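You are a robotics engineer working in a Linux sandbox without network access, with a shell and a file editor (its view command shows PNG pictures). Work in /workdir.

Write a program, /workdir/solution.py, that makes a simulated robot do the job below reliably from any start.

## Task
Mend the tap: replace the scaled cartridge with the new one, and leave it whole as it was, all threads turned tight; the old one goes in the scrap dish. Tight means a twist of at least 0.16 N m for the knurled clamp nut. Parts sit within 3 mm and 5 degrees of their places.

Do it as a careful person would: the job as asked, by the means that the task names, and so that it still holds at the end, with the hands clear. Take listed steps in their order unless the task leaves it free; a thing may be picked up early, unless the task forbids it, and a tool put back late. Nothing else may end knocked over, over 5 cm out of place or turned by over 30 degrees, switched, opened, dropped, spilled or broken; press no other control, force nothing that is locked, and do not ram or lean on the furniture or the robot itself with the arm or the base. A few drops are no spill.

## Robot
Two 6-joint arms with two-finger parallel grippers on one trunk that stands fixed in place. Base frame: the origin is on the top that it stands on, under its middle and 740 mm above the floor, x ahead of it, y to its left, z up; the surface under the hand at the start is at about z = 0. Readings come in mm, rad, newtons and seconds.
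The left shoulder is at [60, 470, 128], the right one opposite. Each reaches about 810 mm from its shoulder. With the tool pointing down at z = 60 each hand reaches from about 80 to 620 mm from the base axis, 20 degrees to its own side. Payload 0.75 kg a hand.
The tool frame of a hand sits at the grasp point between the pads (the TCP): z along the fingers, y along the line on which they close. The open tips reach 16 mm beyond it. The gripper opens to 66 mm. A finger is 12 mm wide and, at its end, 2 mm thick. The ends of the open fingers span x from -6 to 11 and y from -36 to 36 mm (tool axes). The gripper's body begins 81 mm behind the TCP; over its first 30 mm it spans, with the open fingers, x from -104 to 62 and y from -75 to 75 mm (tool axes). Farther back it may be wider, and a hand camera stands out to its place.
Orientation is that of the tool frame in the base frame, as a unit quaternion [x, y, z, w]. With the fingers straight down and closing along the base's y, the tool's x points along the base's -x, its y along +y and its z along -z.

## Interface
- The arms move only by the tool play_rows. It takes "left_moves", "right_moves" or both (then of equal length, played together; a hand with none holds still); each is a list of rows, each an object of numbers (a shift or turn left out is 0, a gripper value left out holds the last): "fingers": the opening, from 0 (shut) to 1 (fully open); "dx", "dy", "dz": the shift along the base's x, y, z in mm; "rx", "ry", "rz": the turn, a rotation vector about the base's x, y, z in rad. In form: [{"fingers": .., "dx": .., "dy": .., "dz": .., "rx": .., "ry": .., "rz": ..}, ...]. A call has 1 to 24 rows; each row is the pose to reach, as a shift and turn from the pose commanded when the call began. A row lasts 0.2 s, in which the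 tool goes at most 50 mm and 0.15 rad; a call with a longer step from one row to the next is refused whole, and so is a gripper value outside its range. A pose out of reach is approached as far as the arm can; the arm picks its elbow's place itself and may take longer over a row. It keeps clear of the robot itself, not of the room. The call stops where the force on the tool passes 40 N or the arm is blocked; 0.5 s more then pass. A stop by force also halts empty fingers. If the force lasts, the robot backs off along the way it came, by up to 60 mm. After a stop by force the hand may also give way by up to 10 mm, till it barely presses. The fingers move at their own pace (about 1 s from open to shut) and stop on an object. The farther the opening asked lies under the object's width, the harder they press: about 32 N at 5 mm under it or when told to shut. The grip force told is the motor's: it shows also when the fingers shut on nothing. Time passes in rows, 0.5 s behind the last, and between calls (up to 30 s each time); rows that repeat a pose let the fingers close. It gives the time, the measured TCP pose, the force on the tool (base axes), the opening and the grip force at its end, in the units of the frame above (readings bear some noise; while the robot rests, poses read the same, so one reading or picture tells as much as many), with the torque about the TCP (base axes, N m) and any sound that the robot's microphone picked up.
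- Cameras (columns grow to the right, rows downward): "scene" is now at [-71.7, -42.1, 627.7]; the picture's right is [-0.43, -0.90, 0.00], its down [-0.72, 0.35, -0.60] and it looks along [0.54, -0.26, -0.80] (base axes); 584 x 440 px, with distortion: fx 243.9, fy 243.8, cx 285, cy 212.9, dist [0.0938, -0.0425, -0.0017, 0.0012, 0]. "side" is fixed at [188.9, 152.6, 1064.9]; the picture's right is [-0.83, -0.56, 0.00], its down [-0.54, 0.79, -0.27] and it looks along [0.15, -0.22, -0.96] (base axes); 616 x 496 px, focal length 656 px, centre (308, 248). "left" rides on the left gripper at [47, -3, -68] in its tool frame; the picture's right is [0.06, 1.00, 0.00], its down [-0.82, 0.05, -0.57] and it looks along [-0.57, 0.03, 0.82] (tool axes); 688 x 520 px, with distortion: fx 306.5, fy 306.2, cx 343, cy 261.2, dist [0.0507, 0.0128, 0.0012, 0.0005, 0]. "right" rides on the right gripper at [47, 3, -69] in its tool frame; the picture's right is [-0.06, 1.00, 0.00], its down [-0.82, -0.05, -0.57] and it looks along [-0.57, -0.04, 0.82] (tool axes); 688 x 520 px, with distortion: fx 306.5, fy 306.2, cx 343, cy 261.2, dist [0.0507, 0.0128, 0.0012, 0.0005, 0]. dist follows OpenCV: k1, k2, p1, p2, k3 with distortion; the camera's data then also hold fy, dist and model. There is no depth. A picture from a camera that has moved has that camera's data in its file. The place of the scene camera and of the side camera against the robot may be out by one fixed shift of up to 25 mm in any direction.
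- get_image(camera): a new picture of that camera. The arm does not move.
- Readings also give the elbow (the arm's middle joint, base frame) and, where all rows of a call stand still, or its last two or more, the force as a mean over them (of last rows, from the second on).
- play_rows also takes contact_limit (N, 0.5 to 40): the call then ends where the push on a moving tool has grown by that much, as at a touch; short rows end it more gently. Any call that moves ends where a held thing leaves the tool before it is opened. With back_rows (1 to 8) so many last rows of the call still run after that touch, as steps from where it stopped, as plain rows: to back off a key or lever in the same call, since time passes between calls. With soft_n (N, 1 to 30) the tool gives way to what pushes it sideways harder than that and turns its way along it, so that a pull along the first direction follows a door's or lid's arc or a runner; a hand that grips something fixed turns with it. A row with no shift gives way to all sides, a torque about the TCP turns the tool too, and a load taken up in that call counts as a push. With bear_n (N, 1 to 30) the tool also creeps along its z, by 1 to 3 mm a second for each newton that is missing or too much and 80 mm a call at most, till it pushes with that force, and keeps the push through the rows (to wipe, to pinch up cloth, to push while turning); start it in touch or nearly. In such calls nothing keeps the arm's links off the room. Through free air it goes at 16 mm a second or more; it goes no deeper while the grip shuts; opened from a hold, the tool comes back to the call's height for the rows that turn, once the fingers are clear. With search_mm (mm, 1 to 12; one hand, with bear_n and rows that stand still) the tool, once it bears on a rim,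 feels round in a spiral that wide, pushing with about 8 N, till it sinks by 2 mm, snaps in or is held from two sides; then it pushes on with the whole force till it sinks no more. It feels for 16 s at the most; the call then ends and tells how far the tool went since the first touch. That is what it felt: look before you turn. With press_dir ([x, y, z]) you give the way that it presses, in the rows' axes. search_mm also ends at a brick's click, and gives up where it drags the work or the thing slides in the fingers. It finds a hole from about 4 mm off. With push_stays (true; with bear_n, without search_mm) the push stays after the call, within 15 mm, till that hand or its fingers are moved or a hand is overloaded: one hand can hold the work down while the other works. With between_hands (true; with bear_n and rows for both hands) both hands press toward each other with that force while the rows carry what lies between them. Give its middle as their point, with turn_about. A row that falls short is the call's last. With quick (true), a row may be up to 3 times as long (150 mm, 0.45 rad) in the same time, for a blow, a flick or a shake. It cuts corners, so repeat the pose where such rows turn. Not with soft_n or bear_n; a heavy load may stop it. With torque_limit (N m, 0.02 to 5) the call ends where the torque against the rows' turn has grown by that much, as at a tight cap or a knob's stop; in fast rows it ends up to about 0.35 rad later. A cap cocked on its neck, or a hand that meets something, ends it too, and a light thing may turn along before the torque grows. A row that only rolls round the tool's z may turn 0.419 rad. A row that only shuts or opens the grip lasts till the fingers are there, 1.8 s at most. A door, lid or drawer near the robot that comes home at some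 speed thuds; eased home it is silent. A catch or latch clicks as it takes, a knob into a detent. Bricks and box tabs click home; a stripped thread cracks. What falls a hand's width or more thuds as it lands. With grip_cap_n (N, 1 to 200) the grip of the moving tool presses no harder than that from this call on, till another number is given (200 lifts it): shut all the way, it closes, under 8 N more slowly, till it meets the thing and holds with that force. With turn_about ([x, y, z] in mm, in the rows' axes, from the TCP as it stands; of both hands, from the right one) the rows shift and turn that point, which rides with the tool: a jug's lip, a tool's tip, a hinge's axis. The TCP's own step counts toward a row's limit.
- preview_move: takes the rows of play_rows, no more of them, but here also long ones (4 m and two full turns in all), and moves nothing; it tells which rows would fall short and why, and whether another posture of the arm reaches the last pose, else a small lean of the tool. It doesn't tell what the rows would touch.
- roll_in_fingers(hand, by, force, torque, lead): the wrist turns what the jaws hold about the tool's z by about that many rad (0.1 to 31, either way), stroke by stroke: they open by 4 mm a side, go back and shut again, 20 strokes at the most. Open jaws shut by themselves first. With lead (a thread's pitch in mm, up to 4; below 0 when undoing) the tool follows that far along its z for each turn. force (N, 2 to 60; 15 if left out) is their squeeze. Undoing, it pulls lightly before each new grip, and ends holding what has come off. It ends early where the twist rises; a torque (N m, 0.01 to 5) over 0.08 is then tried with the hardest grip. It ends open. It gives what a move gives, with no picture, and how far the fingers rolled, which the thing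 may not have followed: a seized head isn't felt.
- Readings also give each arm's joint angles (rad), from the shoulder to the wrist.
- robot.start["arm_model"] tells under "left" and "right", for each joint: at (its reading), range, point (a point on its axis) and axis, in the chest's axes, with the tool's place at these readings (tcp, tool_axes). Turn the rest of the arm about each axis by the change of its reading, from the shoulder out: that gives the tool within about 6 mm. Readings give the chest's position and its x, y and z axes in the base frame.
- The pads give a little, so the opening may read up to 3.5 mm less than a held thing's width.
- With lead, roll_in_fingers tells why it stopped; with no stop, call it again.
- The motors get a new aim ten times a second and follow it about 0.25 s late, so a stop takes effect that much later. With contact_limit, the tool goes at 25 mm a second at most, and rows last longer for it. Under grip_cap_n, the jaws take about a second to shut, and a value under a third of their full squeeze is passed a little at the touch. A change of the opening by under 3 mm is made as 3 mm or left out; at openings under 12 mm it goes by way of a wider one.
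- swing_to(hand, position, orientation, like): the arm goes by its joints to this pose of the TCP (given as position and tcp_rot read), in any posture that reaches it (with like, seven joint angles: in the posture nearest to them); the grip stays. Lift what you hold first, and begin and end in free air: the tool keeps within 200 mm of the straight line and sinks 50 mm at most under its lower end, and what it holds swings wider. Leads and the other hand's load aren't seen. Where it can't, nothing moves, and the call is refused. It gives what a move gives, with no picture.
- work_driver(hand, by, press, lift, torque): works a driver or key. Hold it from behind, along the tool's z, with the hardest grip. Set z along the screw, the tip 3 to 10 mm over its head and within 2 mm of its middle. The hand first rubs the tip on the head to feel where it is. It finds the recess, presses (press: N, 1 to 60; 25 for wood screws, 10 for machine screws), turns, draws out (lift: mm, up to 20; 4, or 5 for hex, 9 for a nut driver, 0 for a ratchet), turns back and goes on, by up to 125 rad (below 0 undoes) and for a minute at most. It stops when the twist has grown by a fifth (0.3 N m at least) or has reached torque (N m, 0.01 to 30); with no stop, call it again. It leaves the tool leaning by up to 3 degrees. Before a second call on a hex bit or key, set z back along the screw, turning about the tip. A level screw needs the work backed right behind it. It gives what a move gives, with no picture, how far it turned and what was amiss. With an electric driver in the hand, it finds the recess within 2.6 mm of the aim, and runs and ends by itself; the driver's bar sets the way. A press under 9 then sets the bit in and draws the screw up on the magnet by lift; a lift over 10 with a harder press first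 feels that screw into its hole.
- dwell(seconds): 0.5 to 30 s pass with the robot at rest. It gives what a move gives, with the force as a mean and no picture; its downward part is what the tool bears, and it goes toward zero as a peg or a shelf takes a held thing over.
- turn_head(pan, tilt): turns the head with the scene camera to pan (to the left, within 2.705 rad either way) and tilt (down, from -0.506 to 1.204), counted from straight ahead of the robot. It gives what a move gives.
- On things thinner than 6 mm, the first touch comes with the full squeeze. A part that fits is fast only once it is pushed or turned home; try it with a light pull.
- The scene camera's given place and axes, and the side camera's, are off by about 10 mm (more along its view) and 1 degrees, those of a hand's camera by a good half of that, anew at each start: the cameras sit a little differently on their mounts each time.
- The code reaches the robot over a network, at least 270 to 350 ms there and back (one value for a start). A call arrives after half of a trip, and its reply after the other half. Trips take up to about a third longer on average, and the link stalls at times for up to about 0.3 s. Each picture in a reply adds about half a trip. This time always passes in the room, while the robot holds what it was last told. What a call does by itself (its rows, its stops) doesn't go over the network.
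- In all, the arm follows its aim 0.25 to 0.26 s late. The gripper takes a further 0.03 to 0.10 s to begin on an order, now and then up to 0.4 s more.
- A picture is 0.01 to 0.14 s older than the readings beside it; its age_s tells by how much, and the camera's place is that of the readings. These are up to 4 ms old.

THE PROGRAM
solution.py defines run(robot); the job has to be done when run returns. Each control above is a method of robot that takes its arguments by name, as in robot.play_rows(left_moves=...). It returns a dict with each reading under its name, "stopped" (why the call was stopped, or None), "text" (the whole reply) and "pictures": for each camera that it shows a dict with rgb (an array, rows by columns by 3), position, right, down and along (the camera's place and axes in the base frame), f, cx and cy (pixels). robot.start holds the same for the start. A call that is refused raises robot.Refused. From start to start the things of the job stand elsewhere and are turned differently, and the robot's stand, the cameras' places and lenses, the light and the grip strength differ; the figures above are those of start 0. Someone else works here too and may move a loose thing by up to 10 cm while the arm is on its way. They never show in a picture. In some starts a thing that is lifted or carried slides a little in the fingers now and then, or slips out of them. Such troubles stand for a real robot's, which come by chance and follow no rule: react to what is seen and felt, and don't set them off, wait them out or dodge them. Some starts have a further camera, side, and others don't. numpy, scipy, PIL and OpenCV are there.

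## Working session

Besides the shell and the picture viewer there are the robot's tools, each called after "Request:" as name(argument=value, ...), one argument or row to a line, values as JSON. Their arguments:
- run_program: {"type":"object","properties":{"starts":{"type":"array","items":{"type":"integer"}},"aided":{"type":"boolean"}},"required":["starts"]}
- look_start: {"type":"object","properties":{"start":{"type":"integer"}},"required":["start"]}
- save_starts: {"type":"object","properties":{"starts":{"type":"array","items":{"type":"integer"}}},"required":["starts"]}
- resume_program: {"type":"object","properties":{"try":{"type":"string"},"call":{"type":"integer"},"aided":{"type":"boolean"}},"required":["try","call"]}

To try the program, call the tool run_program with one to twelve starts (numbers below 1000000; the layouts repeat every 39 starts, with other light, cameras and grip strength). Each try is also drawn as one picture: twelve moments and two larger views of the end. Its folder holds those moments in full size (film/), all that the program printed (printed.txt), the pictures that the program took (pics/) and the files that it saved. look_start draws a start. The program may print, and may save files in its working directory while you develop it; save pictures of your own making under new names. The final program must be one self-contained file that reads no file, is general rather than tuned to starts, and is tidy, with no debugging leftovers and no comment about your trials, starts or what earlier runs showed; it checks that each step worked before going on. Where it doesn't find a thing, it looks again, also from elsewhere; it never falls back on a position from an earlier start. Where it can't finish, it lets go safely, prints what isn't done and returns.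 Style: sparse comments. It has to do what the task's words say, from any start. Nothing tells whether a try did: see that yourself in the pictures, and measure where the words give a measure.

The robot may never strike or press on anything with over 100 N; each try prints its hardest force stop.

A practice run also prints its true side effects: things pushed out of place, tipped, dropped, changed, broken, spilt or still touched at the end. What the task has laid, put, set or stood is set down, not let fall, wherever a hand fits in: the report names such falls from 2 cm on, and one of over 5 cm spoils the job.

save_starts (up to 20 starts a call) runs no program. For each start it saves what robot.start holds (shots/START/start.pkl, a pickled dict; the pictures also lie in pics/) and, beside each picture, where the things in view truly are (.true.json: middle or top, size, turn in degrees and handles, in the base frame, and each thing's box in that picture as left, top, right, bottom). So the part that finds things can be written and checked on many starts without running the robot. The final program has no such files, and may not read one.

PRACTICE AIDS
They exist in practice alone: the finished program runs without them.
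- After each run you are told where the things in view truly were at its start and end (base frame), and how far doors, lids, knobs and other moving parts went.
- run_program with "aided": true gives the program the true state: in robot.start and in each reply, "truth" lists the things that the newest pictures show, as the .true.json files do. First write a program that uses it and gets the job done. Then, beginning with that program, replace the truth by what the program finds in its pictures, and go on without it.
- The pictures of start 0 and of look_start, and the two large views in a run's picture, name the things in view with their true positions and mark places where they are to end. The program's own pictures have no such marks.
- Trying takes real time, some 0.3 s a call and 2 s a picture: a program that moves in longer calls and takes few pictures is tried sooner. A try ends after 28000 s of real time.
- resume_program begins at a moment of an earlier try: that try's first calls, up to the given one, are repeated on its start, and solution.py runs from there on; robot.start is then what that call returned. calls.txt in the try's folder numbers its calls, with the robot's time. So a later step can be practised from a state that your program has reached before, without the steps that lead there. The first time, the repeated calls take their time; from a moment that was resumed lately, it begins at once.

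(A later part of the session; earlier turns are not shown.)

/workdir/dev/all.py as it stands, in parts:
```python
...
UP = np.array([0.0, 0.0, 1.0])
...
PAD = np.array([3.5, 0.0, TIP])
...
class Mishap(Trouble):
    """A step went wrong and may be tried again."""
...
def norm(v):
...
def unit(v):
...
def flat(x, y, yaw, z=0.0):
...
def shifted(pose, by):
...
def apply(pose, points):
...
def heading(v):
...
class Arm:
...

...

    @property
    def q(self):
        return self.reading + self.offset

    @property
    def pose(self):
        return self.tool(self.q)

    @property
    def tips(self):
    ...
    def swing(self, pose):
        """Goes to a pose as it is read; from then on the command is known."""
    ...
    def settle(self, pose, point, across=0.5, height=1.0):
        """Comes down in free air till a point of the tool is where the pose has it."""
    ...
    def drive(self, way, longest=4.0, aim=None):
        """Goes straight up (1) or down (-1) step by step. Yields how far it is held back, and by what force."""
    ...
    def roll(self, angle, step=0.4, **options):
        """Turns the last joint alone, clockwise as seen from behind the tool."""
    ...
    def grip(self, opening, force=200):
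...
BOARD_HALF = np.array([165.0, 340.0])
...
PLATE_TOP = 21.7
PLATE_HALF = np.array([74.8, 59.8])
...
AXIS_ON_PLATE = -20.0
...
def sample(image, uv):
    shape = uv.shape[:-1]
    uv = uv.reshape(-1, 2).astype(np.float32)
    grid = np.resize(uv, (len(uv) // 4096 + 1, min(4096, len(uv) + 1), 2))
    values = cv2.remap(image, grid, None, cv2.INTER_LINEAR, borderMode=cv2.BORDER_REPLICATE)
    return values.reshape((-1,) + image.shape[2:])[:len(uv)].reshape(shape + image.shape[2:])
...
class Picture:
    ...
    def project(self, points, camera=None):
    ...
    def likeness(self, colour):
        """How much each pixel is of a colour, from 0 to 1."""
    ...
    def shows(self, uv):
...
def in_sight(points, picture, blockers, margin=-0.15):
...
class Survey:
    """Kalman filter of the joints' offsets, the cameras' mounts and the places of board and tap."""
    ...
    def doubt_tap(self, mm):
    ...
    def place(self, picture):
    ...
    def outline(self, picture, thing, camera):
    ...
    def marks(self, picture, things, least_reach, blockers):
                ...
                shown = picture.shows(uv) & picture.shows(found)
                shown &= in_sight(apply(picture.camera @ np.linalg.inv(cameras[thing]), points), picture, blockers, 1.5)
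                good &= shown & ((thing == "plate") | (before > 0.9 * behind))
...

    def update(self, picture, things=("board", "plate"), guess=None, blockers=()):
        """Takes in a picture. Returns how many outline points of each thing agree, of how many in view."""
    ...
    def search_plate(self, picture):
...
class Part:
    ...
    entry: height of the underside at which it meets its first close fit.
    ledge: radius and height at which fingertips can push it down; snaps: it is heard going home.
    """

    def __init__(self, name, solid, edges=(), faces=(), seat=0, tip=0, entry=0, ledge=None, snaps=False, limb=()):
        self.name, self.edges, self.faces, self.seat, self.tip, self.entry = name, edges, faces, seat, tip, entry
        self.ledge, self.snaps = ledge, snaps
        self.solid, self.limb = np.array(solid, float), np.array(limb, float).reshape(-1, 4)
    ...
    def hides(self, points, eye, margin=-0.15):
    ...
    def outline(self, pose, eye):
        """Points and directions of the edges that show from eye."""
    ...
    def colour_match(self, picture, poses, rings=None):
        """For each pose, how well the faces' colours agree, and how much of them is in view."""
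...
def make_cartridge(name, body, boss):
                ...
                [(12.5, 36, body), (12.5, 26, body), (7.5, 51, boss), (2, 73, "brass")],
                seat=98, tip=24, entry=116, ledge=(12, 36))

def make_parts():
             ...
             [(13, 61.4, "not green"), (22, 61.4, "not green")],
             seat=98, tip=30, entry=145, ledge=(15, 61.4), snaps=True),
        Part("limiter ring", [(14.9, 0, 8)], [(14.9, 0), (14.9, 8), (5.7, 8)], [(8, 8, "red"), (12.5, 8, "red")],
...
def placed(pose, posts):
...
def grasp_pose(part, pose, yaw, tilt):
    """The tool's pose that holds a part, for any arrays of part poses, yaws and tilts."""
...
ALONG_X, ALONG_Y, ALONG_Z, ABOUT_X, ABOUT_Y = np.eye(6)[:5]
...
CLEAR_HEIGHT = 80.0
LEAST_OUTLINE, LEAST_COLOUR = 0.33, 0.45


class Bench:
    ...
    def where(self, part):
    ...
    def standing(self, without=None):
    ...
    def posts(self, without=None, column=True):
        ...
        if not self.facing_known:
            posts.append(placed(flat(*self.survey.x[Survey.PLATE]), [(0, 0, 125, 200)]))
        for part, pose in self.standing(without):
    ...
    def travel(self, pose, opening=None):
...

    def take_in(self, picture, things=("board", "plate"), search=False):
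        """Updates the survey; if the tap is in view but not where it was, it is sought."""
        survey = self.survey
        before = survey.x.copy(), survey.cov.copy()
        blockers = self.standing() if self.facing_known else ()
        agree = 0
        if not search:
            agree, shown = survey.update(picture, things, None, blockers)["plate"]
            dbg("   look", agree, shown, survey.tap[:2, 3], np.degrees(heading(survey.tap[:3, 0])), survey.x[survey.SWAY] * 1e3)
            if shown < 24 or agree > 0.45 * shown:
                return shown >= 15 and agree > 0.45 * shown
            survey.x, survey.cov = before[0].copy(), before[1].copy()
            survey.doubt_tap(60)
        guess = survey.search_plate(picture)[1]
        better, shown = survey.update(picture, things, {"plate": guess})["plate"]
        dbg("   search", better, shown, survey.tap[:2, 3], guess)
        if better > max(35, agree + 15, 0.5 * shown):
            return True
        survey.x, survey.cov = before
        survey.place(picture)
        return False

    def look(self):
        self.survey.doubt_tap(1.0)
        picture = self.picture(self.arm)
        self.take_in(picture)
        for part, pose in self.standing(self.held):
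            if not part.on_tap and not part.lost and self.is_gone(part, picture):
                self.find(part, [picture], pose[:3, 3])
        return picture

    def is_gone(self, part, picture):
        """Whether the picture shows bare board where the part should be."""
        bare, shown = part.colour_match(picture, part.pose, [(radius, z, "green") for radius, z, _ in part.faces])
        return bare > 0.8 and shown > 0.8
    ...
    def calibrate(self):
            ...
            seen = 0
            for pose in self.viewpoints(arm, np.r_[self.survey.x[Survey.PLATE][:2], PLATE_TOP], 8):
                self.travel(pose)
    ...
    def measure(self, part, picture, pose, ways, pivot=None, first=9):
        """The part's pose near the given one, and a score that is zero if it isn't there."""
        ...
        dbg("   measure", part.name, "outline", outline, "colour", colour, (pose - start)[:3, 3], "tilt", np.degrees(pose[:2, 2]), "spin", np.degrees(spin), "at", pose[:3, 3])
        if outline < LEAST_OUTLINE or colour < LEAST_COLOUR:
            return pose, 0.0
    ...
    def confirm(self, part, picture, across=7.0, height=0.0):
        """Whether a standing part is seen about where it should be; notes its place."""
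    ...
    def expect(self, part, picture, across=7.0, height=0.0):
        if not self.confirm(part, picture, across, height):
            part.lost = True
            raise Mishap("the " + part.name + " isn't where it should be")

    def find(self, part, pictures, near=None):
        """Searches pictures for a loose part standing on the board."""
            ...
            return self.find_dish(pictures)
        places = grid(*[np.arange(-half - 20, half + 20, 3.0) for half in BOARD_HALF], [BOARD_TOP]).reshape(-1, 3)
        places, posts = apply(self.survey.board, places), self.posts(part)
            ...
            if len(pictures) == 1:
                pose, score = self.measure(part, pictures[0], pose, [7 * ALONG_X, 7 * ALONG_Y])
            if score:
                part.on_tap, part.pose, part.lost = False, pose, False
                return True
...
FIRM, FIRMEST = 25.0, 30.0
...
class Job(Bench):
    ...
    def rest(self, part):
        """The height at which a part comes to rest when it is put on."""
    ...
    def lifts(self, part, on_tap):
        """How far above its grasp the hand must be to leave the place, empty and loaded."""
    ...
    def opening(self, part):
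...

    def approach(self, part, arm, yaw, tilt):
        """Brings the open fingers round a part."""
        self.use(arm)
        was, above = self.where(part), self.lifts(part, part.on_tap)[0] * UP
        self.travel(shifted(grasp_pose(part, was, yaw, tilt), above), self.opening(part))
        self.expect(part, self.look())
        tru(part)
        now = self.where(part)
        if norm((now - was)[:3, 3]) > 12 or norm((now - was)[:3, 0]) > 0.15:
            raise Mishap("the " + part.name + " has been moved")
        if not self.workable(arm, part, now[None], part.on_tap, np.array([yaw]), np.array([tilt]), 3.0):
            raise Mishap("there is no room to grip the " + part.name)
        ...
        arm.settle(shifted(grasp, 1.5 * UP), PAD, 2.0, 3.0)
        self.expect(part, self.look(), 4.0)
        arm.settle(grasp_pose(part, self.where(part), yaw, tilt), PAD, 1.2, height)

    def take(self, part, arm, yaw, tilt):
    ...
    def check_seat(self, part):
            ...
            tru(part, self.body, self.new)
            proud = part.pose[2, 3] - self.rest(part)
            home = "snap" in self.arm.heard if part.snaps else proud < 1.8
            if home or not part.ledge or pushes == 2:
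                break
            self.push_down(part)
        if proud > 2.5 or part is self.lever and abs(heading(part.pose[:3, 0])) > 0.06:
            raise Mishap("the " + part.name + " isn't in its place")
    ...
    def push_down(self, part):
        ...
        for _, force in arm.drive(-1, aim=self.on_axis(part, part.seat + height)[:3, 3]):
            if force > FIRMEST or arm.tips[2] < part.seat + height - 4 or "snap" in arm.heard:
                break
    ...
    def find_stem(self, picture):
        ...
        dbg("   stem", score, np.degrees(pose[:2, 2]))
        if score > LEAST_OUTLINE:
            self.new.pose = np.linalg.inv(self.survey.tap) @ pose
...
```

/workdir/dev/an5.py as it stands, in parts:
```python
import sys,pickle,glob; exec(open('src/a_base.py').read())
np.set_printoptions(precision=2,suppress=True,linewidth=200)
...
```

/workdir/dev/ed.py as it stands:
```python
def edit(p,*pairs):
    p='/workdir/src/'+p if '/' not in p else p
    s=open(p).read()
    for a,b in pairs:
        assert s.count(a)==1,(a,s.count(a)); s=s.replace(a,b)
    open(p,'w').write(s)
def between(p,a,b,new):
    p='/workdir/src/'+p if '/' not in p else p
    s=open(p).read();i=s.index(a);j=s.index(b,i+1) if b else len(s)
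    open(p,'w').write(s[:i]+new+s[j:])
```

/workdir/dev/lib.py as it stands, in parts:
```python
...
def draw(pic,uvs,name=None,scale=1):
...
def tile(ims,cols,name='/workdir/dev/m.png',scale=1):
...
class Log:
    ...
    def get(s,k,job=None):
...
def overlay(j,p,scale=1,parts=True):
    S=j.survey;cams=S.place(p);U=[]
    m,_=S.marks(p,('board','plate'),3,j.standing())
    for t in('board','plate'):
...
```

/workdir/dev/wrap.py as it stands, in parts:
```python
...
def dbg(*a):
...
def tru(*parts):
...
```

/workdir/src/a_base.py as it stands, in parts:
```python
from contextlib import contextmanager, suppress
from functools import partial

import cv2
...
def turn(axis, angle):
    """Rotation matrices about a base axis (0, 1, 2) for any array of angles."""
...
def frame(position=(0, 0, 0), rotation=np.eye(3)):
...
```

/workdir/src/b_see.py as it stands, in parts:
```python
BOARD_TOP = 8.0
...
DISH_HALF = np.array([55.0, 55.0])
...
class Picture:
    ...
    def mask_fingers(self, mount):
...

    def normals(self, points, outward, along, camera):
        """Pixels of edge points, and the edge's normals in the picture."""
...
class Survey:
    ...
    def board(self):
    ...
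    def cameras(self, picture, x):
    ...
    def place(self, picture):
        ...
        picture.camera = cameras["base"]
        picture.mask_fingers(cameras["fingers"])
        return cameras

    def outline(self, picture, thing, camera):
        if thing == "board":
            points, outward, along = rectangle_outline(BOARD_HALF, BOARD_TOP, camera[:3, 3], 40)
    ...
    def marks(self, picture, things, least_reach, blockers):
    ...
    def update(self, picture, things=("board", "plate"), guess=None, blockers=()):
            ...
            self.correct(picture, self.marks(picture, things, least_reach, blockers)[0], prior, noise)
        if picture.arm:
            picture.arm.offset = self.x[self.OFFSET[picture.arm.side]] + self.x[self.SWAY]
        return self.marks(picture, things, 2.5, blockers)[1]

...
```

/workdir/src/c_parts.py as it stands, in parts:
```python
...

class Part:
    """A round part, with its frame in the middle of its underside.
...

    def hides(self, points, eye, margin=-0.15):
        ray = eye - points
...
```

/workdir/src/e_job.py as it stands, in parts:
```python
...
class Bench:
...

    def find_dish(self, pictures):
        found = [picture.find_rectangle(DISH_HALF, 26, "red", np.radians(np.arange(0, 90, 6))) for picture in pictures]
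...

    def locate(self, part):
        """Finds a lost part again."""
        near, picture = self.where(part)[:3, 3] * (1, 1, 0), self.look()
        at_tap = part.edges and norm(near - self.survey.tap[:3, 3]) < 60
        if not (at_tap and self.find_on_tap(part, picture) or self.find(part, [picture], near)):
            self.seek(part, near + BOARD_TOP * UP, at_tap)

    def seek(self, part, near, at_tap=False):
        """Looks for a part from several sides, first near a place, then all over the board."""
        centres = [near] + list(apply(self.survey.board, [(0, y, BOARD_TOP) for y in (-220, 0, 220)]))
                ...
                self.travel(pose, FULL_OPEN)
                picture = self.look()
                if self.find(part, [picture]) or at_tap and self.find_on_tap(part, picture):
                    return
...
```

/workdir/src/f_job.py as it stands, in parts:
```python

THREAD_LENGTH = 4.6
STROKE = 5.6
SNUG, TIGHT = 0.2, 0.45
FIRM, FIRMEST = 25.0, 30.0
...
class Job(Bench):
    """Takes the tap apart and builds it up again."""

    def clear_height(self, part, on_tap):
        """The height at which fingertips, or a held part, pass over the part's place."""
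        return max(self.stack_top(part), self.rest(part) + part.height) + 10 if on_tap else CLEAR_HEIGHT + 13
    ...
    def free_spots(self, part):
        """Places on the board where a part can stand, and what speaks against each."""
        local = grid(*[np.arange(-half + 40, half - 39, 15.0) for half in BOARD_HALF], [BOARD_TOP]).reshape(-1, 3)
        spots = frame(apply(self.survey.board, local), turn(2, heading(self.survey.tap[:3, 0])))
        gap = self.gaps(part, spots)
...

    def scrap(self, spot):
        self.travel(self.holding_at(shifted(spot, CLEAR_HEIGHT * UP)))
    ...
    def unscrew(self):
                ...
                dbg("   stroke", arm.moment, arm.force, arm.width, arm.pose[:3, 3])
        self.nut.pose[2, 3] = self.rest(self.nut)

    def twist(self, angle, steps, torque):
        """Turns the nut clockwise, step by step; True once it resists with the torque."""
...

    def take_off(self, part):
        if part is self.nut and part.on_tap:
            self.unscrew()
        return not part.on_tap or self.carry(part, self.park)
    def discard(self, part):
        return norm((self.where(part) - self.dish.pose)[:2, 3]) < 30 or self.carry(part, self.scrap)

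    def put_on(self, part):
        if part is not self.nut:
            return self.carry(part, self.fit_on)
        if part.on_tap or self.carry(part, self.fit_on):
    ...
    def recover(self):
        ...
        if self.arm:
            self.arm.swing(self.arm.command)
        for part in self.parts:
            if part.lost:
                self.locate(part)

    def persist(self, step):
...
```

```bash
cd /workdir/dev && python3 - <<'E'
from ed import *
between('e_job.py','    def take_in(','    def is_gone(','''    def take_in(self, picture, things=("board", "plate"), search=False):
        """Updates the survey; if the tap is in view but not where it was, it is sought. True if it is seen."""
        survey, first = self.survey, 0
        x, cov = survey.x, survey.cov
        blockers = self.standing if self.facing_known else list
        for doubt in [FAR] if search else [0, NEAR, FAR]:
            survey.x, survey.cov = x.copy(), cov.copy()
            survey.doubt_tap(0 if search else doubt)
            guess = {"plate": survey.search_plate(picture)[1]} if doubt == FAR else None
            agree, shown = survey.update(picture, things, guess, blockers)["plate"]
            dbg("   look" if doubt == 0 else "   search", agree, shown, survey.tap[:2, 3], np.degrees(heading(survey.tap[:3, 0])), survey.x[survey.SWAY] * 1e3)
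            if not doubt:
                if shown < 24 or agree > 0.45 * shown:
                    return shown >= 15 and agree > 0.45 * shown
                first = agree
            elif agree > max(20 + doubt / 6, first + 12, 0.55 * shown):
                return True
        survey.x, survey.cov = x, cov
        survey.doubt_tap(2.0)
        survey.place(picture)
        return False

    def look(self):
        """Takes a picture with the hand at work, and keeps track of the things in it."""
        self.survey.doubt_tap(1.0)
        picture = self.picture(self.arm)
        self.take_in(picture)
        for part, pose in self.standing(self.held):
            if not part.on_tap and (part.lost or self.is_gone(part, picture)):
                part.lost = True
                self.find(part, [picture], pose[:3, 3])
        return picture

''')
edit('e_job.py',("LEAST_OUTLINE, LEAST_COLOUR = 0.33, 0.45\n","NEAR, FAR = 8.0, 60.0\nLEAST_COLOUR = 0.45\n"),
("if outline < LEAST_OUTLINE or","if outline < part.least or"),
('''        if not self.confirm(part, picture, across, height):
            part.lost = True
            raise Mishap("the " + part.name + " isn't where it should be")
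''','''        part.lost = not self.confirm(part, picture, across, height)
        if part.lost:
            raise Mishap("the " + part.name + " isn't where it should be")

    def stands_free(self, part, picture, pose):
        """Whether bare board shows round the part's outline."""
        span, eye = np.arange(-200, 200, 2.5), picture.camera[None, :3, 3]
        local = grid(span, span, [0]).reshape(-1, 3)
        eye = apply(np.linalg.inv(pose), eye)[0]
        points = apply(pose, local[part.hides(local, eye, 7.0) & ~part.hides(local, eye, 2.0)])
        points = points[(np.abs(apply(np.linalg.inv(self.survey.board), points)[:, :2]) < BOARD_HALF).all(1)
                        & (np.abs(apply(np.linalg.inv(self.survey.plate), points)[:, :2]) > PLATE_HALF + 10).any(1)]
        uv = picture.project(points[in_sight(points, picture, self.standing(part), 3.0)])
        green = sample(picture.likeness("green"), uv)[picture.shows(uv)]
        dbg("   free", len(green), green.mean() if len(green) else 0)
        return green.sum() > 0.8 * max(len(green), 50)
'''),
("np.arange(-half - 20, half + 20, 3.0)","np.arange(-half, half, 3.0)"),
('''                pose, score = self.measure(part, pictures[0], pose, [7 * ALONG_X, 7 * ALONG_Y])
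''','''                pose, score = self.measure(part, pictures[0], pose, [7 * ALONG_X, 7 * ALONG_Y])
                score = score and self.stands_free(part, pictures[0], pose)
'''),
("placed(flat(*self.survey.x[Survey.PLATE]), [(0","placed(self.survey.plate, [(0"),
("np.r_[self.survey.x[Survey.PLATE][:2], PLATE_TOP], 8)","self.survey.plate[:3, 3] + PLATE_TOP * UP, 8)"),
)
edit('b_see.py',('''    @property
    def tap(self):
        return flat(*self.x[self.PLATE]) @ flat(AXIS_ON_PLATE, 0, 0)
''','''    @property
    def plate(self):
        return flat(*self.x[self.PLATE])

    @property
    def tap(self):
        return self.plate @ flat(AXIS_ON_PLATE, 0, 0)
'''),("picture, blockers, 1.5)","picture, blockers(), 1.5)"),("guess=None, blockers=()):","guess=None, blockers=list):"),
('''    shape = uv.shape[:-1]
    uv = uv.reshape(-1, 2).astype(np.float32)
    grid = np.resize(uv, (len(uv) // 4096 + 1, min(4096, len(uv) + 1), 2))
    values = cv2.remap(image, grid, None''','''    shape = uv.shape[:-1]
    uv = uv.reshape(-1, 2).astype(np.float32)
    rows = np.resize(uv, (len(uv) // 4096 + 1, min(4096, len(uv) + 1), 2))
    values = cv2.remap(image, rows, None'''))
edit('c_parts.py',("snaps: it is heard going home.\n","snaps: it is heard going home.\n    least: the score of its outline from which it counts as seen.\n"),
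("ledge=None, snaps=False, limb=()):","ledge=None, snaps=False, limb=(),\n                 least=0.4):"),
("self.ledge, self.snaps = ledge, snaps","self.ledge, self.snaps, self.least = ledge, snaps, least"),
("entry=116, ledge=(12, 36))","entry=116, ledge=(12, 36), least=0.33)"),
("ledge=(15, 61.4), snaps=True)","ledge=(15, 61.4), snaps=True, least=0.33)"))
edit('f_job.py',("score > LEAST_OUTLINE","score > self.new.least"),
('''        self.expect(part, self.look())
        tru(part)
        now = self.where(part)
        if norm((now - was)[:3, 3]) > 12 or norm((now - was)[:3, 0]) > 0.15:
            raise Mishap("the " + part.name + " has been moved")
''','''        now = self.still_there(part, 7.0)
'''),
('''        was, above = self.where(part), self.lifts(part, part.on_tap)[0] * UP
        self.travel(shifted(grasp_pose(part, was, yaw, tilt), above), self.opening(part))
''','''        above = self.lifts(part, part.on_tap)[0] * UP
        self.travel(shifted(grasp_pose(part, self.where(part), yaw, tilt), above), self.opening(part))
'''),
('''        self.expect(part, self.look(), 4.0)
        arm.settle(grasp_pose(part, self.where(part), yaw, tilt), PAD, 1.2, height)
''','''        arm.settle(grasp_pose(part, self.still_there(part, 4.0), yaw, tilt), PAD, 1.2, height)
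'''),
('''    def approach(self, part, arm, yaw, tilt):''','''    def still_there(self, part, across):
        """Looks at a part that is about to be gripped, and returns its pose."""
        was = self.where(part)
        self.expect(part, self.look(), across)
        tru(part)
        now = self.where(part)
        if norm((now - was)[:3, 3]) > across + 5 or norm((now - was)[:2, 0]) > 0.15:
            raise Mishap("the " + part.name + " has been moved")
        return now

    def approach(self, part, arm, yaw, tilt):'''),
('''            proud = part.pose[2, 3] - self.rest(part)
            home = "snap" in self.arm.heard if part.snaps else proud < 1.8
''','''            proud = part.pose[2, 3] - part.radius * norm(part.pose[:2, 2]) - self.rest(part)
            home = "snap" in self.arm.heard if part.snaps else proud < 1.8 + 0.7 * pushes
'''),
("if proud > 2.5 or part is self.lever and","if proud > 2.5 + (part is self.nut) or part is self.lever and"),
('''            if force > FIRMEST or arm.tips[2] < part.seat + height - 4 or "snap" in arm.heard:''',
'''            if force > (FIRMEST if part.snaps else FIRM) or arm.tips[2] < part.seat + height - 4 or "snap" in arm.heard:'''),
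)
E
grep -n "blockers" *.py | grep -v all.py | head
```

```text
circ.py:6:        j,p=G.get(k);j.survey.doubt_tap(1);j.survey.update(p,blockers=j.standing());j.survey.place(p);out.append((j,p))
t10.py:10:        j.survey.update(p,blockers=j.standing())
t11.py:2:G=Log('023_start42');j,p=G.get(48);arm=j.arms[0];j.survey.update(p,blockers=j.standing())
t6.py:7:    S.update(p,blockers=jf.standing())
v.py:9:        j.survey.update(p,blockers=j.standing());im=overlay(j,p,max(sc,1))
```

```bash
cd /workdir/dev && sed -i 's/blockers=j.standing()/blockers=j.standing/' v.py && sed -i "s/3,j.standing())$/3,j.standing)/" lib.py && python3 - <<'E'
from ed import *
edit('b_see.py',('''        picture.mask_fingers(cameras["fingers"])
        return cameras
''','''        picture.mask_fingers(cameras["fingers"])
        if picture.arm:
            picture.arm.offset = self.x[self.OFFSET[picture.arm.side]] + self.x[self.SWAY]
        return cameras
'''),('''        if picture.arm:
            picture.arm.offset = self.x[self.OFFSET[picture.arm.side]] + self.x[self.SWAY]
        return self.marks(''','''        return self.marks('''))
between('e_job.py','    def locate(','    def seek(','''    def locate(self, part):
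        """Finds a part again, if it is lost."""
        if part.lost:
            near, picture = self.where(part)[:3, 3] * (1, 1, 0), self.look()
            at_tap = part.edges and norm(near - self.survey.tap[:3, 3]) < 60
            if part.lost and not (at_tap and self.find_on_tap(part, picture)):
                self.seek(part, near + BOARD_TOP * UP, at_tap)

''')
edit('e_job.py',('''                if self.find(part, [picture]) or at_tap and self.find_on_tap(part, picture):''',
'''                if at_tap and self.find_on_tap(part, picture) or self.find(part, [picture]):'''))
between('f_job.py','    def twist(','        picture = self.look()\n        self.expect(self.nut','''    def twist(self, angle, steps):
        """Turns the nut clockwise, step by step, and yields the torque."""
        for _ in range(steps):
            self.arm.roll(angle)
            self.wound += angle
            dbg("   turn", self.arm.sense * self.arm.reading[5], self.arm.moment, self.arm.force, self.arm.width, self.arm.pose[:3, 3])
            yield self.arm.moment[2]

    def tighten(self):
        self.arm.grip(0)
        torques = []
        for torque in self.twist(0.03, 10):
            torques.append(torque)
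            if sum(torques[-2:]) >= 2 * TIGHT:
                return True
        return np.mean(torques[-4:]) > 0.8 * TIGHT

    def screw(self):
        """Runs the nut down with a light grip and tightens it with a hard one. True if it is tight and fully down."""
        tight = False
        with self.at_nut() as arm:
            for _ in range(7):
                self.grip_nut(-STROKE / 2, 18)
                next(arm.drive(-1, 3.0))
                far = self.wound + STROKE < 0.9 * THREAD_TURN and self.nut.pose[2, 3] > self.nut.seat + 1.5
                steps = 3 if far else 20
                tight = any(torque > SNUG for torque in self.twist(STROKE / steps, steps)) and self.tighten()
                if tight:
                    break
''')
edit('f_job.py',("THREAD_LENGTH = 4.6\n","THREAD_LENGTH, THREAD_TURN = 4.6, 19.0\n"),("SNUG, TIGHT = 0.2, 0.45","SNUG, TIGHT = 0.2, 0.36"),
('''        self.nut.pose[2, 3] = self.rest(self.nut)
''','''        self.nut.pose[2, 3], self.wound = self.rest(self.nut), 0.0
'''),
('''    """Takes the tap apart and builds it up again."""
''','''    """Takes the tap apart and builds it up again."""

    wound = 0.0
'''),
('''    def take_off(self, part):
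''','''    def take_off(self, part):
        self.locate(part)
'''),
('''    def put_on(self, part):
''','''    def put_on(self, part):
        self.locate(part)
'''),
('''        return norm((self.where(part) - self.dish.pose)[:2, 3]) < 30 or self.carry(part, self.scrap)
''','''        self.locate(self.dish)
        if not part.on_tap and self.dish_filled(self.look()):
            return True
        self.locate(part)
        return self.carry(part, self.scrap)
'''),
('''            self.arm.swing(self.arm.command)
        for part in self.parts:
            if part.lost:
                self.locate(part)
''','''            self.arm.swing(self.arm.command)
'''),
('''    def scrap(self, spot):''','''    def dish_filled(self, picture):
        """Whether the old cartridge shows in the dish, be it standing or lying."""
        span = np.arange(-40, 41, 2.0)
        uv = picture.project(apply(self.dish.pose, grid(span, span, [20]).reshape(-1, 3)))
        dbg("   dish", 4 * (sample(picture.likeness("tan"), uv) * picture.shows(uv)).sum())
        return 4 * (sample(picture.likeness("tan"), uv) * picture.shows(uv)).sum() > 500

    def scrap(self, spot):'''),
)
E
cat > t13.py <<'E'
from lib import *
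import lib
lib.VERBOSE=False
# strict find on all pictures: true finds and false finds
for run in sys.argv[1:]:
    G=Log(run);t0=time.time()
    for k in range(1,G.n+1):
        j,p=G.get(k)
        if not p.arm or j.new.pose is None: continue
        j.survey.doubt_tap(1);j.take_in(p);out=[]
        for part in j.parts[1:8]:
            if part is j.held: continue
            was=part.on_tap,part.pose;w=j.where(part)
            shown=part.colour_match(p,w)[1]
            ok=j.find(part,[p]);d=norm((part.pose-w)[:3,3])
            if ok and d>6: out.append(f'FALSE {part.name} {d:.0f} {part.pose[:2,3]}')
            elif not was[0] and shown>.9: out.append(('ok ' if ok else 'MISS ')+part.name[:6]+f' {norm(w[:3,3]-p.camera[:3,3]):.0f}')
            part.on_tap,part.pose=was
        span=np.arange(-40,41,2.0);uv=p.project(apply(j.dish.pose,grid(span,span,[20]).reshape(-1,3)))
        if p.shows(uv).mean()>.3: out.append(f'dish {4*(sample(p.likeness("tan"),uv)*p.shows(uv)).sum():.0f} {norm((j.where(j.old)-j.dish.pose)[:2,3])<30}')
        print(k,'; '.join(out))
    print(time.time()-t0)
E
python3 t13.py 025_start59
```

```text
18 FALSE new cartridge 7 [ 356.85 -160.32]; dish 341 False
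19 FALSE old cartridge 190 [ 359.96 -164.89]; ok new ca 326; dish 1732 False
20 FALSE old cartridge 189 [ 359.59 -164.72]; MISS new ca 339; dish 2985 False
21 FALSE new cartridge 12 [ 356.45 -155.06]; dish 2096 False
22 ok lever 174; FALSE new cartridge 12 [ 357.11 -154.96]; dish 2145 False
23 ok lever 338
24 ok lever 309
25 
26 
27 FALSE lever 296 [434.39 -51.78]; ok shroud 169; FALSE thrust collar 457 [421.45 392.02]
28 ok new ca 332
29 ok new ca 316
30 FALSE shroud 215 [ 233.83 -132.7 ]; ok new ca 340
31 FALSE lever 172 [407.84 109.63]
32 ok shroud 316; ok limite 173
33 ok lever 337; ok shroud 304; ok limite 339
34 ok lever 303; FALSE shroud 264 [246.32 115.16]; MISS limite 305
35 dish 4342 False
36 FALSE lever 301 [ 306.57 -115.62]; FALSE old cartridge 156 [ 220.22 -135.47]; dish 4221 False
37 FALSE lever 306 [ 301.62 -121.28]; FALSE old cartridge 155 [ 223.09 -136.4 ]; dish 3757 False
38 FALSE new cartridge 6 [ 358.84 -160.27]; dish 4174 False
39 ok lever 351; ok limite 346
40 FALSE lever 143 [382.94 124.94]; FALSE shroud 257 [267.   125.55]; ok limite 306; FALSE old cartridge 160 [247.92 106.81]
41 MISS lever 366; FALSE old cartridge 206 [459.45 -51.67]
42 FALSE lever 13 [254.03 193.16]; ok shroud 269; ok limite 457
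43 FALSE lever 253 [424.43  -3.67]; ok shroud 258; ok limite 448; ok clamp  166; FALSE old cartridge 280 [ 439.17 -230.52]
44 FALSE shroud 108 [ 411.57 -170.71]; ok clamp  407; ok new ca 333
45 FALSE lever 331 [ 351.26 -135.36]; FALSE shroud 117 [ 392.22 -173.81]; FALSE clamp nut 15 [ 438.84 -217.72]; ok new ca 307
46 FALSE lever 322 [ 341.58 -128.46]; FALSE shroud 113 [ 414.71 -176.25]; ok clamp  415; ok new ca 342
47 ok lever 226
48 MISS shroud 408; ok limite 226; ok thrust 174; FALSE new cartridge 110 [430.59 -82.43]
49 ok shroud 307; ok limite 341; ok thrust 408
50 MISS limite 307; ok thrust 381
51 ok shroud 288; MISS limite 328; ok thrust 398
52 FALSE lever 127 [362.58 119.04]; FALSE shroud 219 [318.07 117.69]; ok limite 442; FALSE thrust collar 142 [374.35 393.21]; dish 1989 True
53 FALSE lever 129 [358.32 109.11]; ok limite 428; MISS thrust 518; MISS old ca 159; dish 1230 True
54 FALSE lever 293 [461.6  -22.94]; ok shroud 232; ok new ca 166
55 FALSE lever 288 [479.09   5.35]; FALSE shroud 81 [ 418.15 -144.3 ]; FALSE old cartridge 106 [ 359.65 -166.15]; ok new ca 110
56 MISS shroud 244; ok clamp  218
57 FALSE lever 123 [365.48 135.24]; MISS limite 325
58 FALSE lever 124 [367.07 137.11]; ok limite 347
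59 FALSE lever 123 [366.45 136.7 ]; ok limite 343
60 FALSE lever 120 [355.8  238.69]; ok limite 352
61 ok thrust 171
62 MISS thrust 103
77.41646027565002
```

```bash
cd /workdir/dev && python3 v.py 025_start59 3 0.75 - 20r 36r 45r 52r 53r 58r 2>&1 | tail -3
```

```text
(no output)
```

View /workdir/dev/m.png

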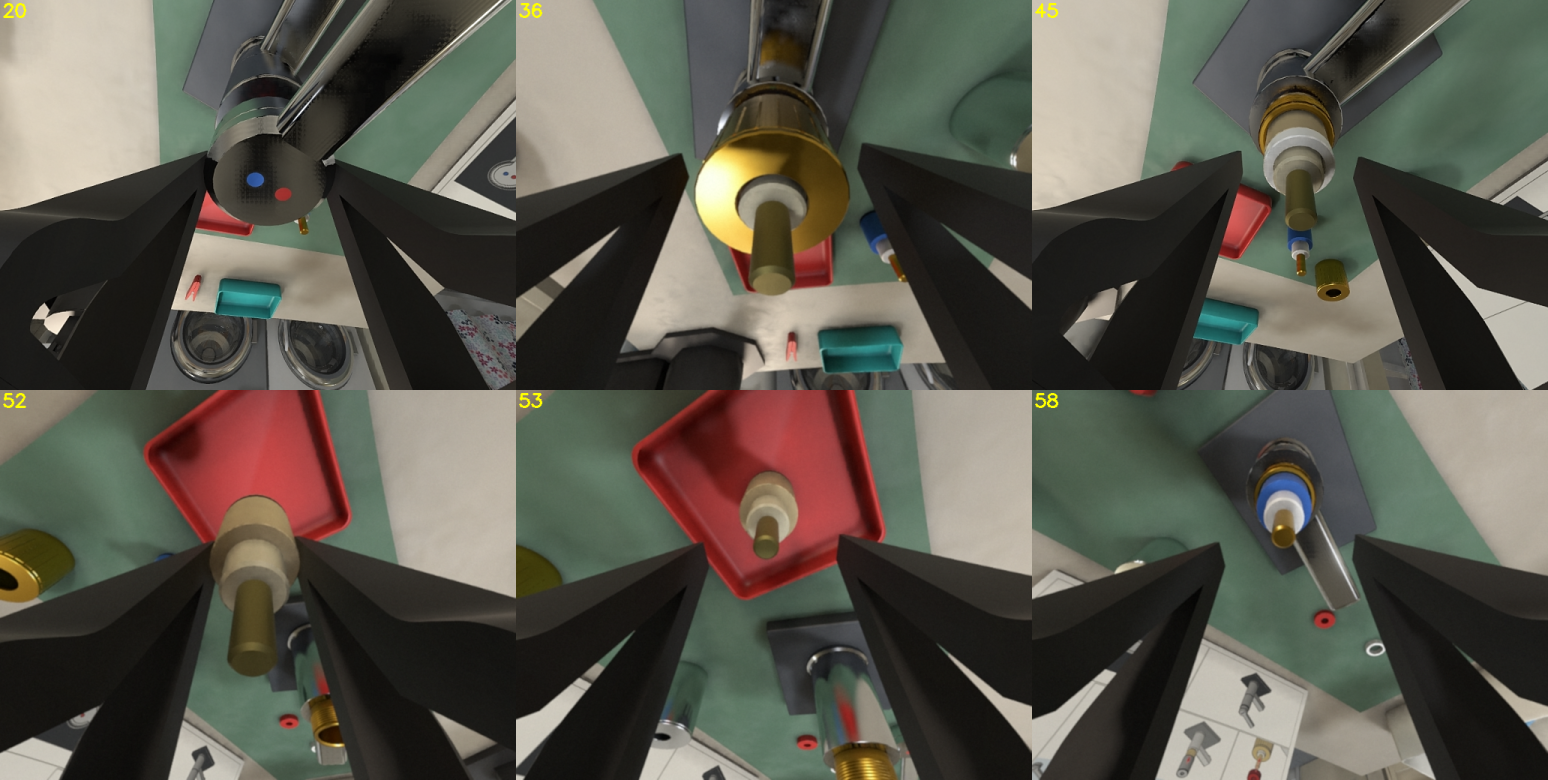

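```bash
cd /workdir/dev && python3 - <<'E'
from ed import *
edit('a_base.py',("from functools import partial\n","from copy import copy\nfrom functools import partial\n"))
edit('b_see.py',('''    def normals(self,''','''    def without(self, shapes):
        """A copy in which some convex shapes count as out of view."""
        rest = copy(self)
        rest.free = self.free.copy()
        for points in shapes:
            hull = cv2.convexHull(np.clip(self.project(points), -3000, 3000).astype(np.int32))
            cv2.fillConvexPoly(rest.free, hull, 0)
            cv2.polylines(rest.free, [hull], True, 0, 7)
        return rest

    def normals(self,'''))
edit('c_parts.py',('''class Part:''','''def box(half, bottom, top):
    return grid((-half[0], half[0]), (-half[1], half[1]), (bottom, top)).reshape(-1, 3)


class Part:'''),
('''    def hides(self,''','''    def shapes(self, pose, margin=0.0):
        return [apply(pose, np.vstack([circle(radius + margin, z, 16) for z in (bottom, top)]) + (x, 0, 0))
                for x, radius, bottom, top in self.blocks]

    def hides(self,'''))
between('e_job.py','    def stands_free(','    def find_dish(','''    def unexplained(self, picture, *ignored):
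        """The picture without the things whose places are known."""
        shapes = [apply(self.survey.plate, box(PLATE_HALF, BOARD_TOP, PLATE_TOP))]
        for part, pose in self.standing():
            if part not in ignored and not part.lost:
                shapes += [apply(pose, box(DISH_HALF, 0, 18))] if part is self.dish else part.shapes(pose, 2.0)
        return picture.without(shapes)

    def stands_free(self, part, picture, pose):
        """Whether most of the part is in view, and bare board shows round its outline."""
        uv = picture.project(self.board_points(2.0))
        near = picture.without(part.shapes(pose)).shows(uv) & ~picture.without(part.shapes(pose, 6.0)).shows(uv)
        dbg("   free", near.sum(), (sample(picture.likeness("green"), uv) * near).sum(), part.colour_match(picture, pose)[1])
        return (part.colour_match(picture, pose)[1] > 0.7
                and (sample(picture.likeness("green"), uv) * near).sum() > 0.8 * max(near.sum(), 70))

    def board_points(self, step, border=0.0):
        local = grid(*[np.arange(border - half, half - border + 1, step) for half in BOARD_HALF], [BOARD_TOP])
        return apply(self.survey.board, local.reshape(-1, 3))

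    def find(self, part, pictures, near=None):
        """Searches pictures for a loose part standing on the board."""
        if part is self.dish:
            return self.find_dish(pictures)
        places, pictures = self.board_points(3.0, 5.0), [self.unexplained(picture, part) for picture in pictures]
        if near is not None:
            places = places[norm(places - near) < 150]
        scores = part.search(pictures, places)
        yaw = heading((self.survey.tap if part.pose is None else part.pose)[:3, 0])
        for _ in range(4):
            if scores.max(initial=0) < 0.3:
                break
            close = norm(places - places[scores.argmax()]) < part.radius
            pose = flat(*places[close & (scores > 0.93 * scores.max())].mean(0)[:2], yaw, BOARD_TOP)
            dbg("  find", part.name, scores.max(), pose[:2, 3])
            score = 1.0
            if len(pictures) == 1:
                pose, score = self.measure(part, pictures[0], pose, [7 * ALONG_X, 7 * ALONG_Y])
                score = score and self.stands_free(part, pictures[0], pose)
            if score:
                part.on_tap, part.pose, part.lost = False, pose, False
                return True
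            scores[close] = 0
        return False

''')
edit('f_job.py',('''        local = grid(*[np.arange(-half + 40, half - 39, 15.0) for half in BOARD_HALF], [BOARD_TOP]).reshape(-1, 3)
        spots = frame(apply(self.survey.board, local), turn(''','''        spots = frame(self.board_points(15.0, 40.0), turn('''),
('''        span = np.arange(-40, 41, 2.0)
''','''        span, picture = np.arange(-40, 41, 2.0), self.unexplained(picture, self.old, self.dish)
'''))
E
sed -i 's/^        span=np.arange(-40/        p=j.unexplained(p,j.old,j.dish);span=np.arange(-40/; s/if ok and d>6/if ok and d>13/; s/^        print(k,/        if any(o[:2]!="ok" for o in out): print(k,/' t13.py; python3 t13.py 025_start59 023_start39
```

```text
18 ok new ca 343; dish 0 False
19 MISS new ca 326; dish 0 False
20 MISS new ca 339
21 ok new ca 450; dish 0 False
22 ok lever 174; dish 0 False
23 ok lever 338; FALSE thrust collar 449 [242.76 406.54]
24 ok lever 309; FALSE thrust collar 446 [236.66 403.16]
25 FALSE thrust collar 446 [388.05 390.9 ]
27 ok shroud 169; FALSE thrust collar 452 [404.7 391.5]
34 ok lever 303; MISS limite 305; FALSE thrust collar 444 [238.29 401.06]
35 FALSE new cartridge 18 [ 354.25 -148.67]; dish 1615 False
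36 FALSE new cartridge 29 [ 346.9  -140.16]; dish 2145 False
37 dish 2026 False
38 dish 1377 False
40 MISS lever 312; ok limite 306; FALSE thrust collar 445 [238.52 402.68]
41 MISS lever 366
45 FALSE clamp nut 15 [ 438.83 -217.71]; ok new ca 307
48 MISS shroud 408; ok limite 226; ok thrust 174
50 MISS limite 307; ok thrust 381
51 ok shroud 288; MISS limite 328; ok thrust 398
52 ok limite 442; MISS thrust 529; dish 1989 True
53 ok limite 428; FALSE thrust collar 145 [509.18 200.69]; MISS old ca 159; dish 1230 True
55 FALSE shroud 79 [ 418.07 -142.79]; ok new ca 110
56 MISS shroud 244; ok clamp  218
57 MISS limite 325
62 MISS thrust 103
68.54030728340149
18 FALSE thrust collar 472 [363.13 386.55]; ok new ca 361
20 MISS new ca 358
23 FALSE thrust collar 475 [400.32 385.67]; ok new ca 356
24 FALSE thrust collar 472 [246.47 380.57]; ok new ca 320
25 FALSE thrust collar 472 [291.87 387.01]; MISS new ca 378
26 FALSE lever 564 [428.01 360.35]; FALSE thrust collar 473 [417.77 379.73]; MISS new ca 271
28 ok shroud 308; FALSE new cartridge 203 [ 496.31 -109.27]; dish 0 False
29 ok shroud 305; FALSE thrust collar 258 [537.56  11.37]; FALSE new cartridge 202 [ 491.02 -109.07]; dish 0 False
30 ok shroud 330; dish 0 False
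33 ok limite 291; FALSE thrust collar 472 [365.94 385.96]; ok new ca 355
34 ok limite 238; FALSE thrust collar 473 [401.48 382.52]; MISS new ca 315
39 FALSE thrust collar 476 [249.04 385.27]; ok new ca 357
40 FALSE thrust collar 472 [248.07 379.95]; ok new ca 315
41 FALSE thrust collar 472 [304.09 387.  ]; MISS new ca 371
42 FALSE thrust collar 481 [222.04 384.96]
43 ok clamp  174; FALSE thrust collar 479 [428.76 384.46]
45 FALSE lever 404 [526.98 197.59]; FALSE shroud 166 [481.5  120.97]; ok limite 252; ok new ca 332
46 FALSE shroud 139 [481.67  93.27]; ok limite 288; ok clamp  306
49 ok limite 282; FALSE thrust collar 286 [413.81 386.07]; ok new ca 345
50 ok limite 240; FALSE thrust collar 283 [417.55 380.93]; ok new ca 316
51 ok limite 262; ok clamp  291; MISS new ca 333
52 ok new ca 426; dish 1649 True
53 MISS shroud 337; FALSE thrust collar 288 [452.17 369.86]; MISS old ca 171; FALSE new cartridge 41 [427.54  52.32]; dish 1248 True
54 FALSE lever 197 [511.63  -9.94]; ok limite 337; ok new ca 154
57 MISS lever 331; MISS shroud 285; MISS limite 282; MISS old ca 261; dish 1422 True
65.76762175559998
```

```bash
cd /workdir/dev && python3 - <<'E'
from ed import *
edit('f_job.py',('''        if not part.on_tap and self.dish_filled(self.look()):
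            return True
        self.locate(part)
        return self.carry(part, self.scrap)
''','''        if part.lost and not part.on_tap and self.dish_filled(self.look()):
            part.pose, part.lost = self.dish_spot(), False
        self.locate(part)
        return norm((self.where(part) - self.dish.pose)[:2, 3]) < 30 or self.carry(part, self.scrap)
'''))
edit('e_job.py',('''        scores = part.search(pictures, places)
''','''        if len(pictures) == 1:
            places = places[unit(pictures[0].camera[:3, 3] - places)[:, 2] > 0.68]
        scores = part.search(pictures, places)
'''))
E
sed -i 's/elif not was\[0\] and shown>.9/elif not was[0] and shown>.9 and unit(p.camera[:3,3]-w[:3,3])[2]>.7/; s/if p.shows(uv).mean()>.3/if 0/' t13.py; python3 t13.py 025_start59 023_start39 022_start2 021_start6
```

```text
19 MISS new ca 326
20 MISS new ca 339
35 FALSE new cartridge 18 [ 354.25 -148.67]
36 FALSE new cartridge 29 [ 346.9  -140.16]
41 MISS lever 366
53 MISS old ca 159
55 FALSE shroud 81 [ 418.2  -144.26]; ok new ca 110
56 MISS shroud 244; ok clamp  218
62 MISS thrust 103
54.13797616958618
20 MISS new ca 358
25 MISS new ca 378
26 MISS new ca 271
28 ok shroud 308; FALSE new cartridge 203 [ 496.31 -109.27]
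29 ok shroud 305; FALSE new cartridge 202 [ 491.02 -109.07]
40 FALSE new cartridge 19 [437.9  71.9]
41 MISS new ca 371
53 MISS old ca 171
57 MISS old ca 261
56.553874015808105
5 MISS old ca 160
15 MISS clamp  305
18 MISS limite 207
73.93673181533813
4.964977741241455
```

```bash
cd /workdir/dev && cat > t14.py <<'E'
from lib import *
import lib
lib.VERBOSE=True
ims=[]
for a in sys.argv[1:]:
    run,k,name=a.split(':');j,p=Log(run).get(int(k));j.take_in(p);part=getattr(j,name);j.find(part,[p]);q=j.unexplained(p,part)
    ims.append(draw(q,[(p.project(part.outline(j.where(part),p.camera[:3,3])[0]),(255,0,255))]))
tile(ims,2)
E
python3 t14.py 023_start39:28:new 025_start59:55:shroud 025_start59:56:shroud 022_start2:18:ring | cut -c1-120
```

```text
   look 28 57 [331.  -67.4] 84.44 [-0.01  0.   -0.12 -0.04 -0.21 -0.15]
  find new cartridge 0.49 [494.07   1.98]
   measure new cartridge outline 0.32 colour 0.21 [ 7.09 -6.96  0.  ] tilt [0. 0.] spin 0.0 at [501.17  -4.98   8.  ]
  find new cartridge 0.47 [495.28 -80.01]
   measure new cartridge outline 0.25 colour 0.54 [-5.63  8.58  0.  ] tilt [0. 0.] spin 0.0 at [489.65 -71.43   8.  ]
  find new cartridge 0.4 [ 491.8  -102.04]
   measure new cartridge outline 0.35 colour 0.6 [ 4.23 -7.1   0.  ] tilt [0. 0.] spin 0.0 at [ 496.03 -109.14    8.  ]
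   free 139 135.47 0.75
   look 5 5 [276.2  -20.59] 70.81 [-0.09 -0.03  0.   -0.08 -0.   -0.01]
  find shroud 0.8 [ 423.2  -138.97]
   measure shroud outline 0.34 colour 0.91 [-5.08 -5.36  0.  ] tilt [0. 0.] spin 0.0 at [ 418.12 -144.33    8.  ]
   free 297 297.0 0.92
   look 19 25 [275.69 -20.99] 70.73 [ 0.22  0.03 -0.22  0.26 -0.26  0.04]
  find shroud 0.67 [439.62 -64.43]
   measure shroud outline 0.5 colour 1.0 [-1.04 -0.94  0.  ] tilt [0. 0.] spin 0.0 at [438.58 -65.37   8.  ]
   free 104 103.09 0.5
  find shroud 0.55 [459.08 -49.  ]
   measure shroud outline 0.28 colour 1.0 [10.89  3.61  0.  ] tilt [0. 0.] spin 0.0 at [469.97 -45.39   8.  ]
  find shroud 0.51 [ 466.1  -236.28]
   measure shroud outline 0.1 colour 1.0 [-0.7  -7.64  0.  ] tilt [0. 0.] spin 0.0 at [ 465.4  -243.93    8.  ]
  find shroud 0.42 [417.61 -47.28]
   measure shroud outline 0.19 colour 0.54 [ 3.61 10.28  0.  ] tilt [0. 0.] spin 0.0 at [421.22 -37.01   8.  ]
   look 0 0 [315.14  36.79] 55.0 [ 0.14 -0.02 -0.04 -0.15 -0.01 -0.2 ]
  find limiter ring 0.81 [473.44 174.37]
   measure limiter ring outline 0.77 colour 1.0 [0.08 1.83 0.  ] tilt [0. 0.] spin 0.0 at [473.52 176.2    8.  ]
   free 129 129.0 0.5
  find limiter ring 0.41 [465.81 162.45]
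   measure limiter ring outline 0.34 colour 0.49 [8.35 3.92 0.  ] tilt [0. 0.] spin 0.0 at [474.16 166.37   8.  ]
  find limiter ring 0.33 [485.31 162.24]
   measure limiter ring outline 0.34 colour 0.49 [-11.18   4.16   0.  ] tilt [0. 0.] spin 0.0 at [474.13 166.4    8.  ]
```

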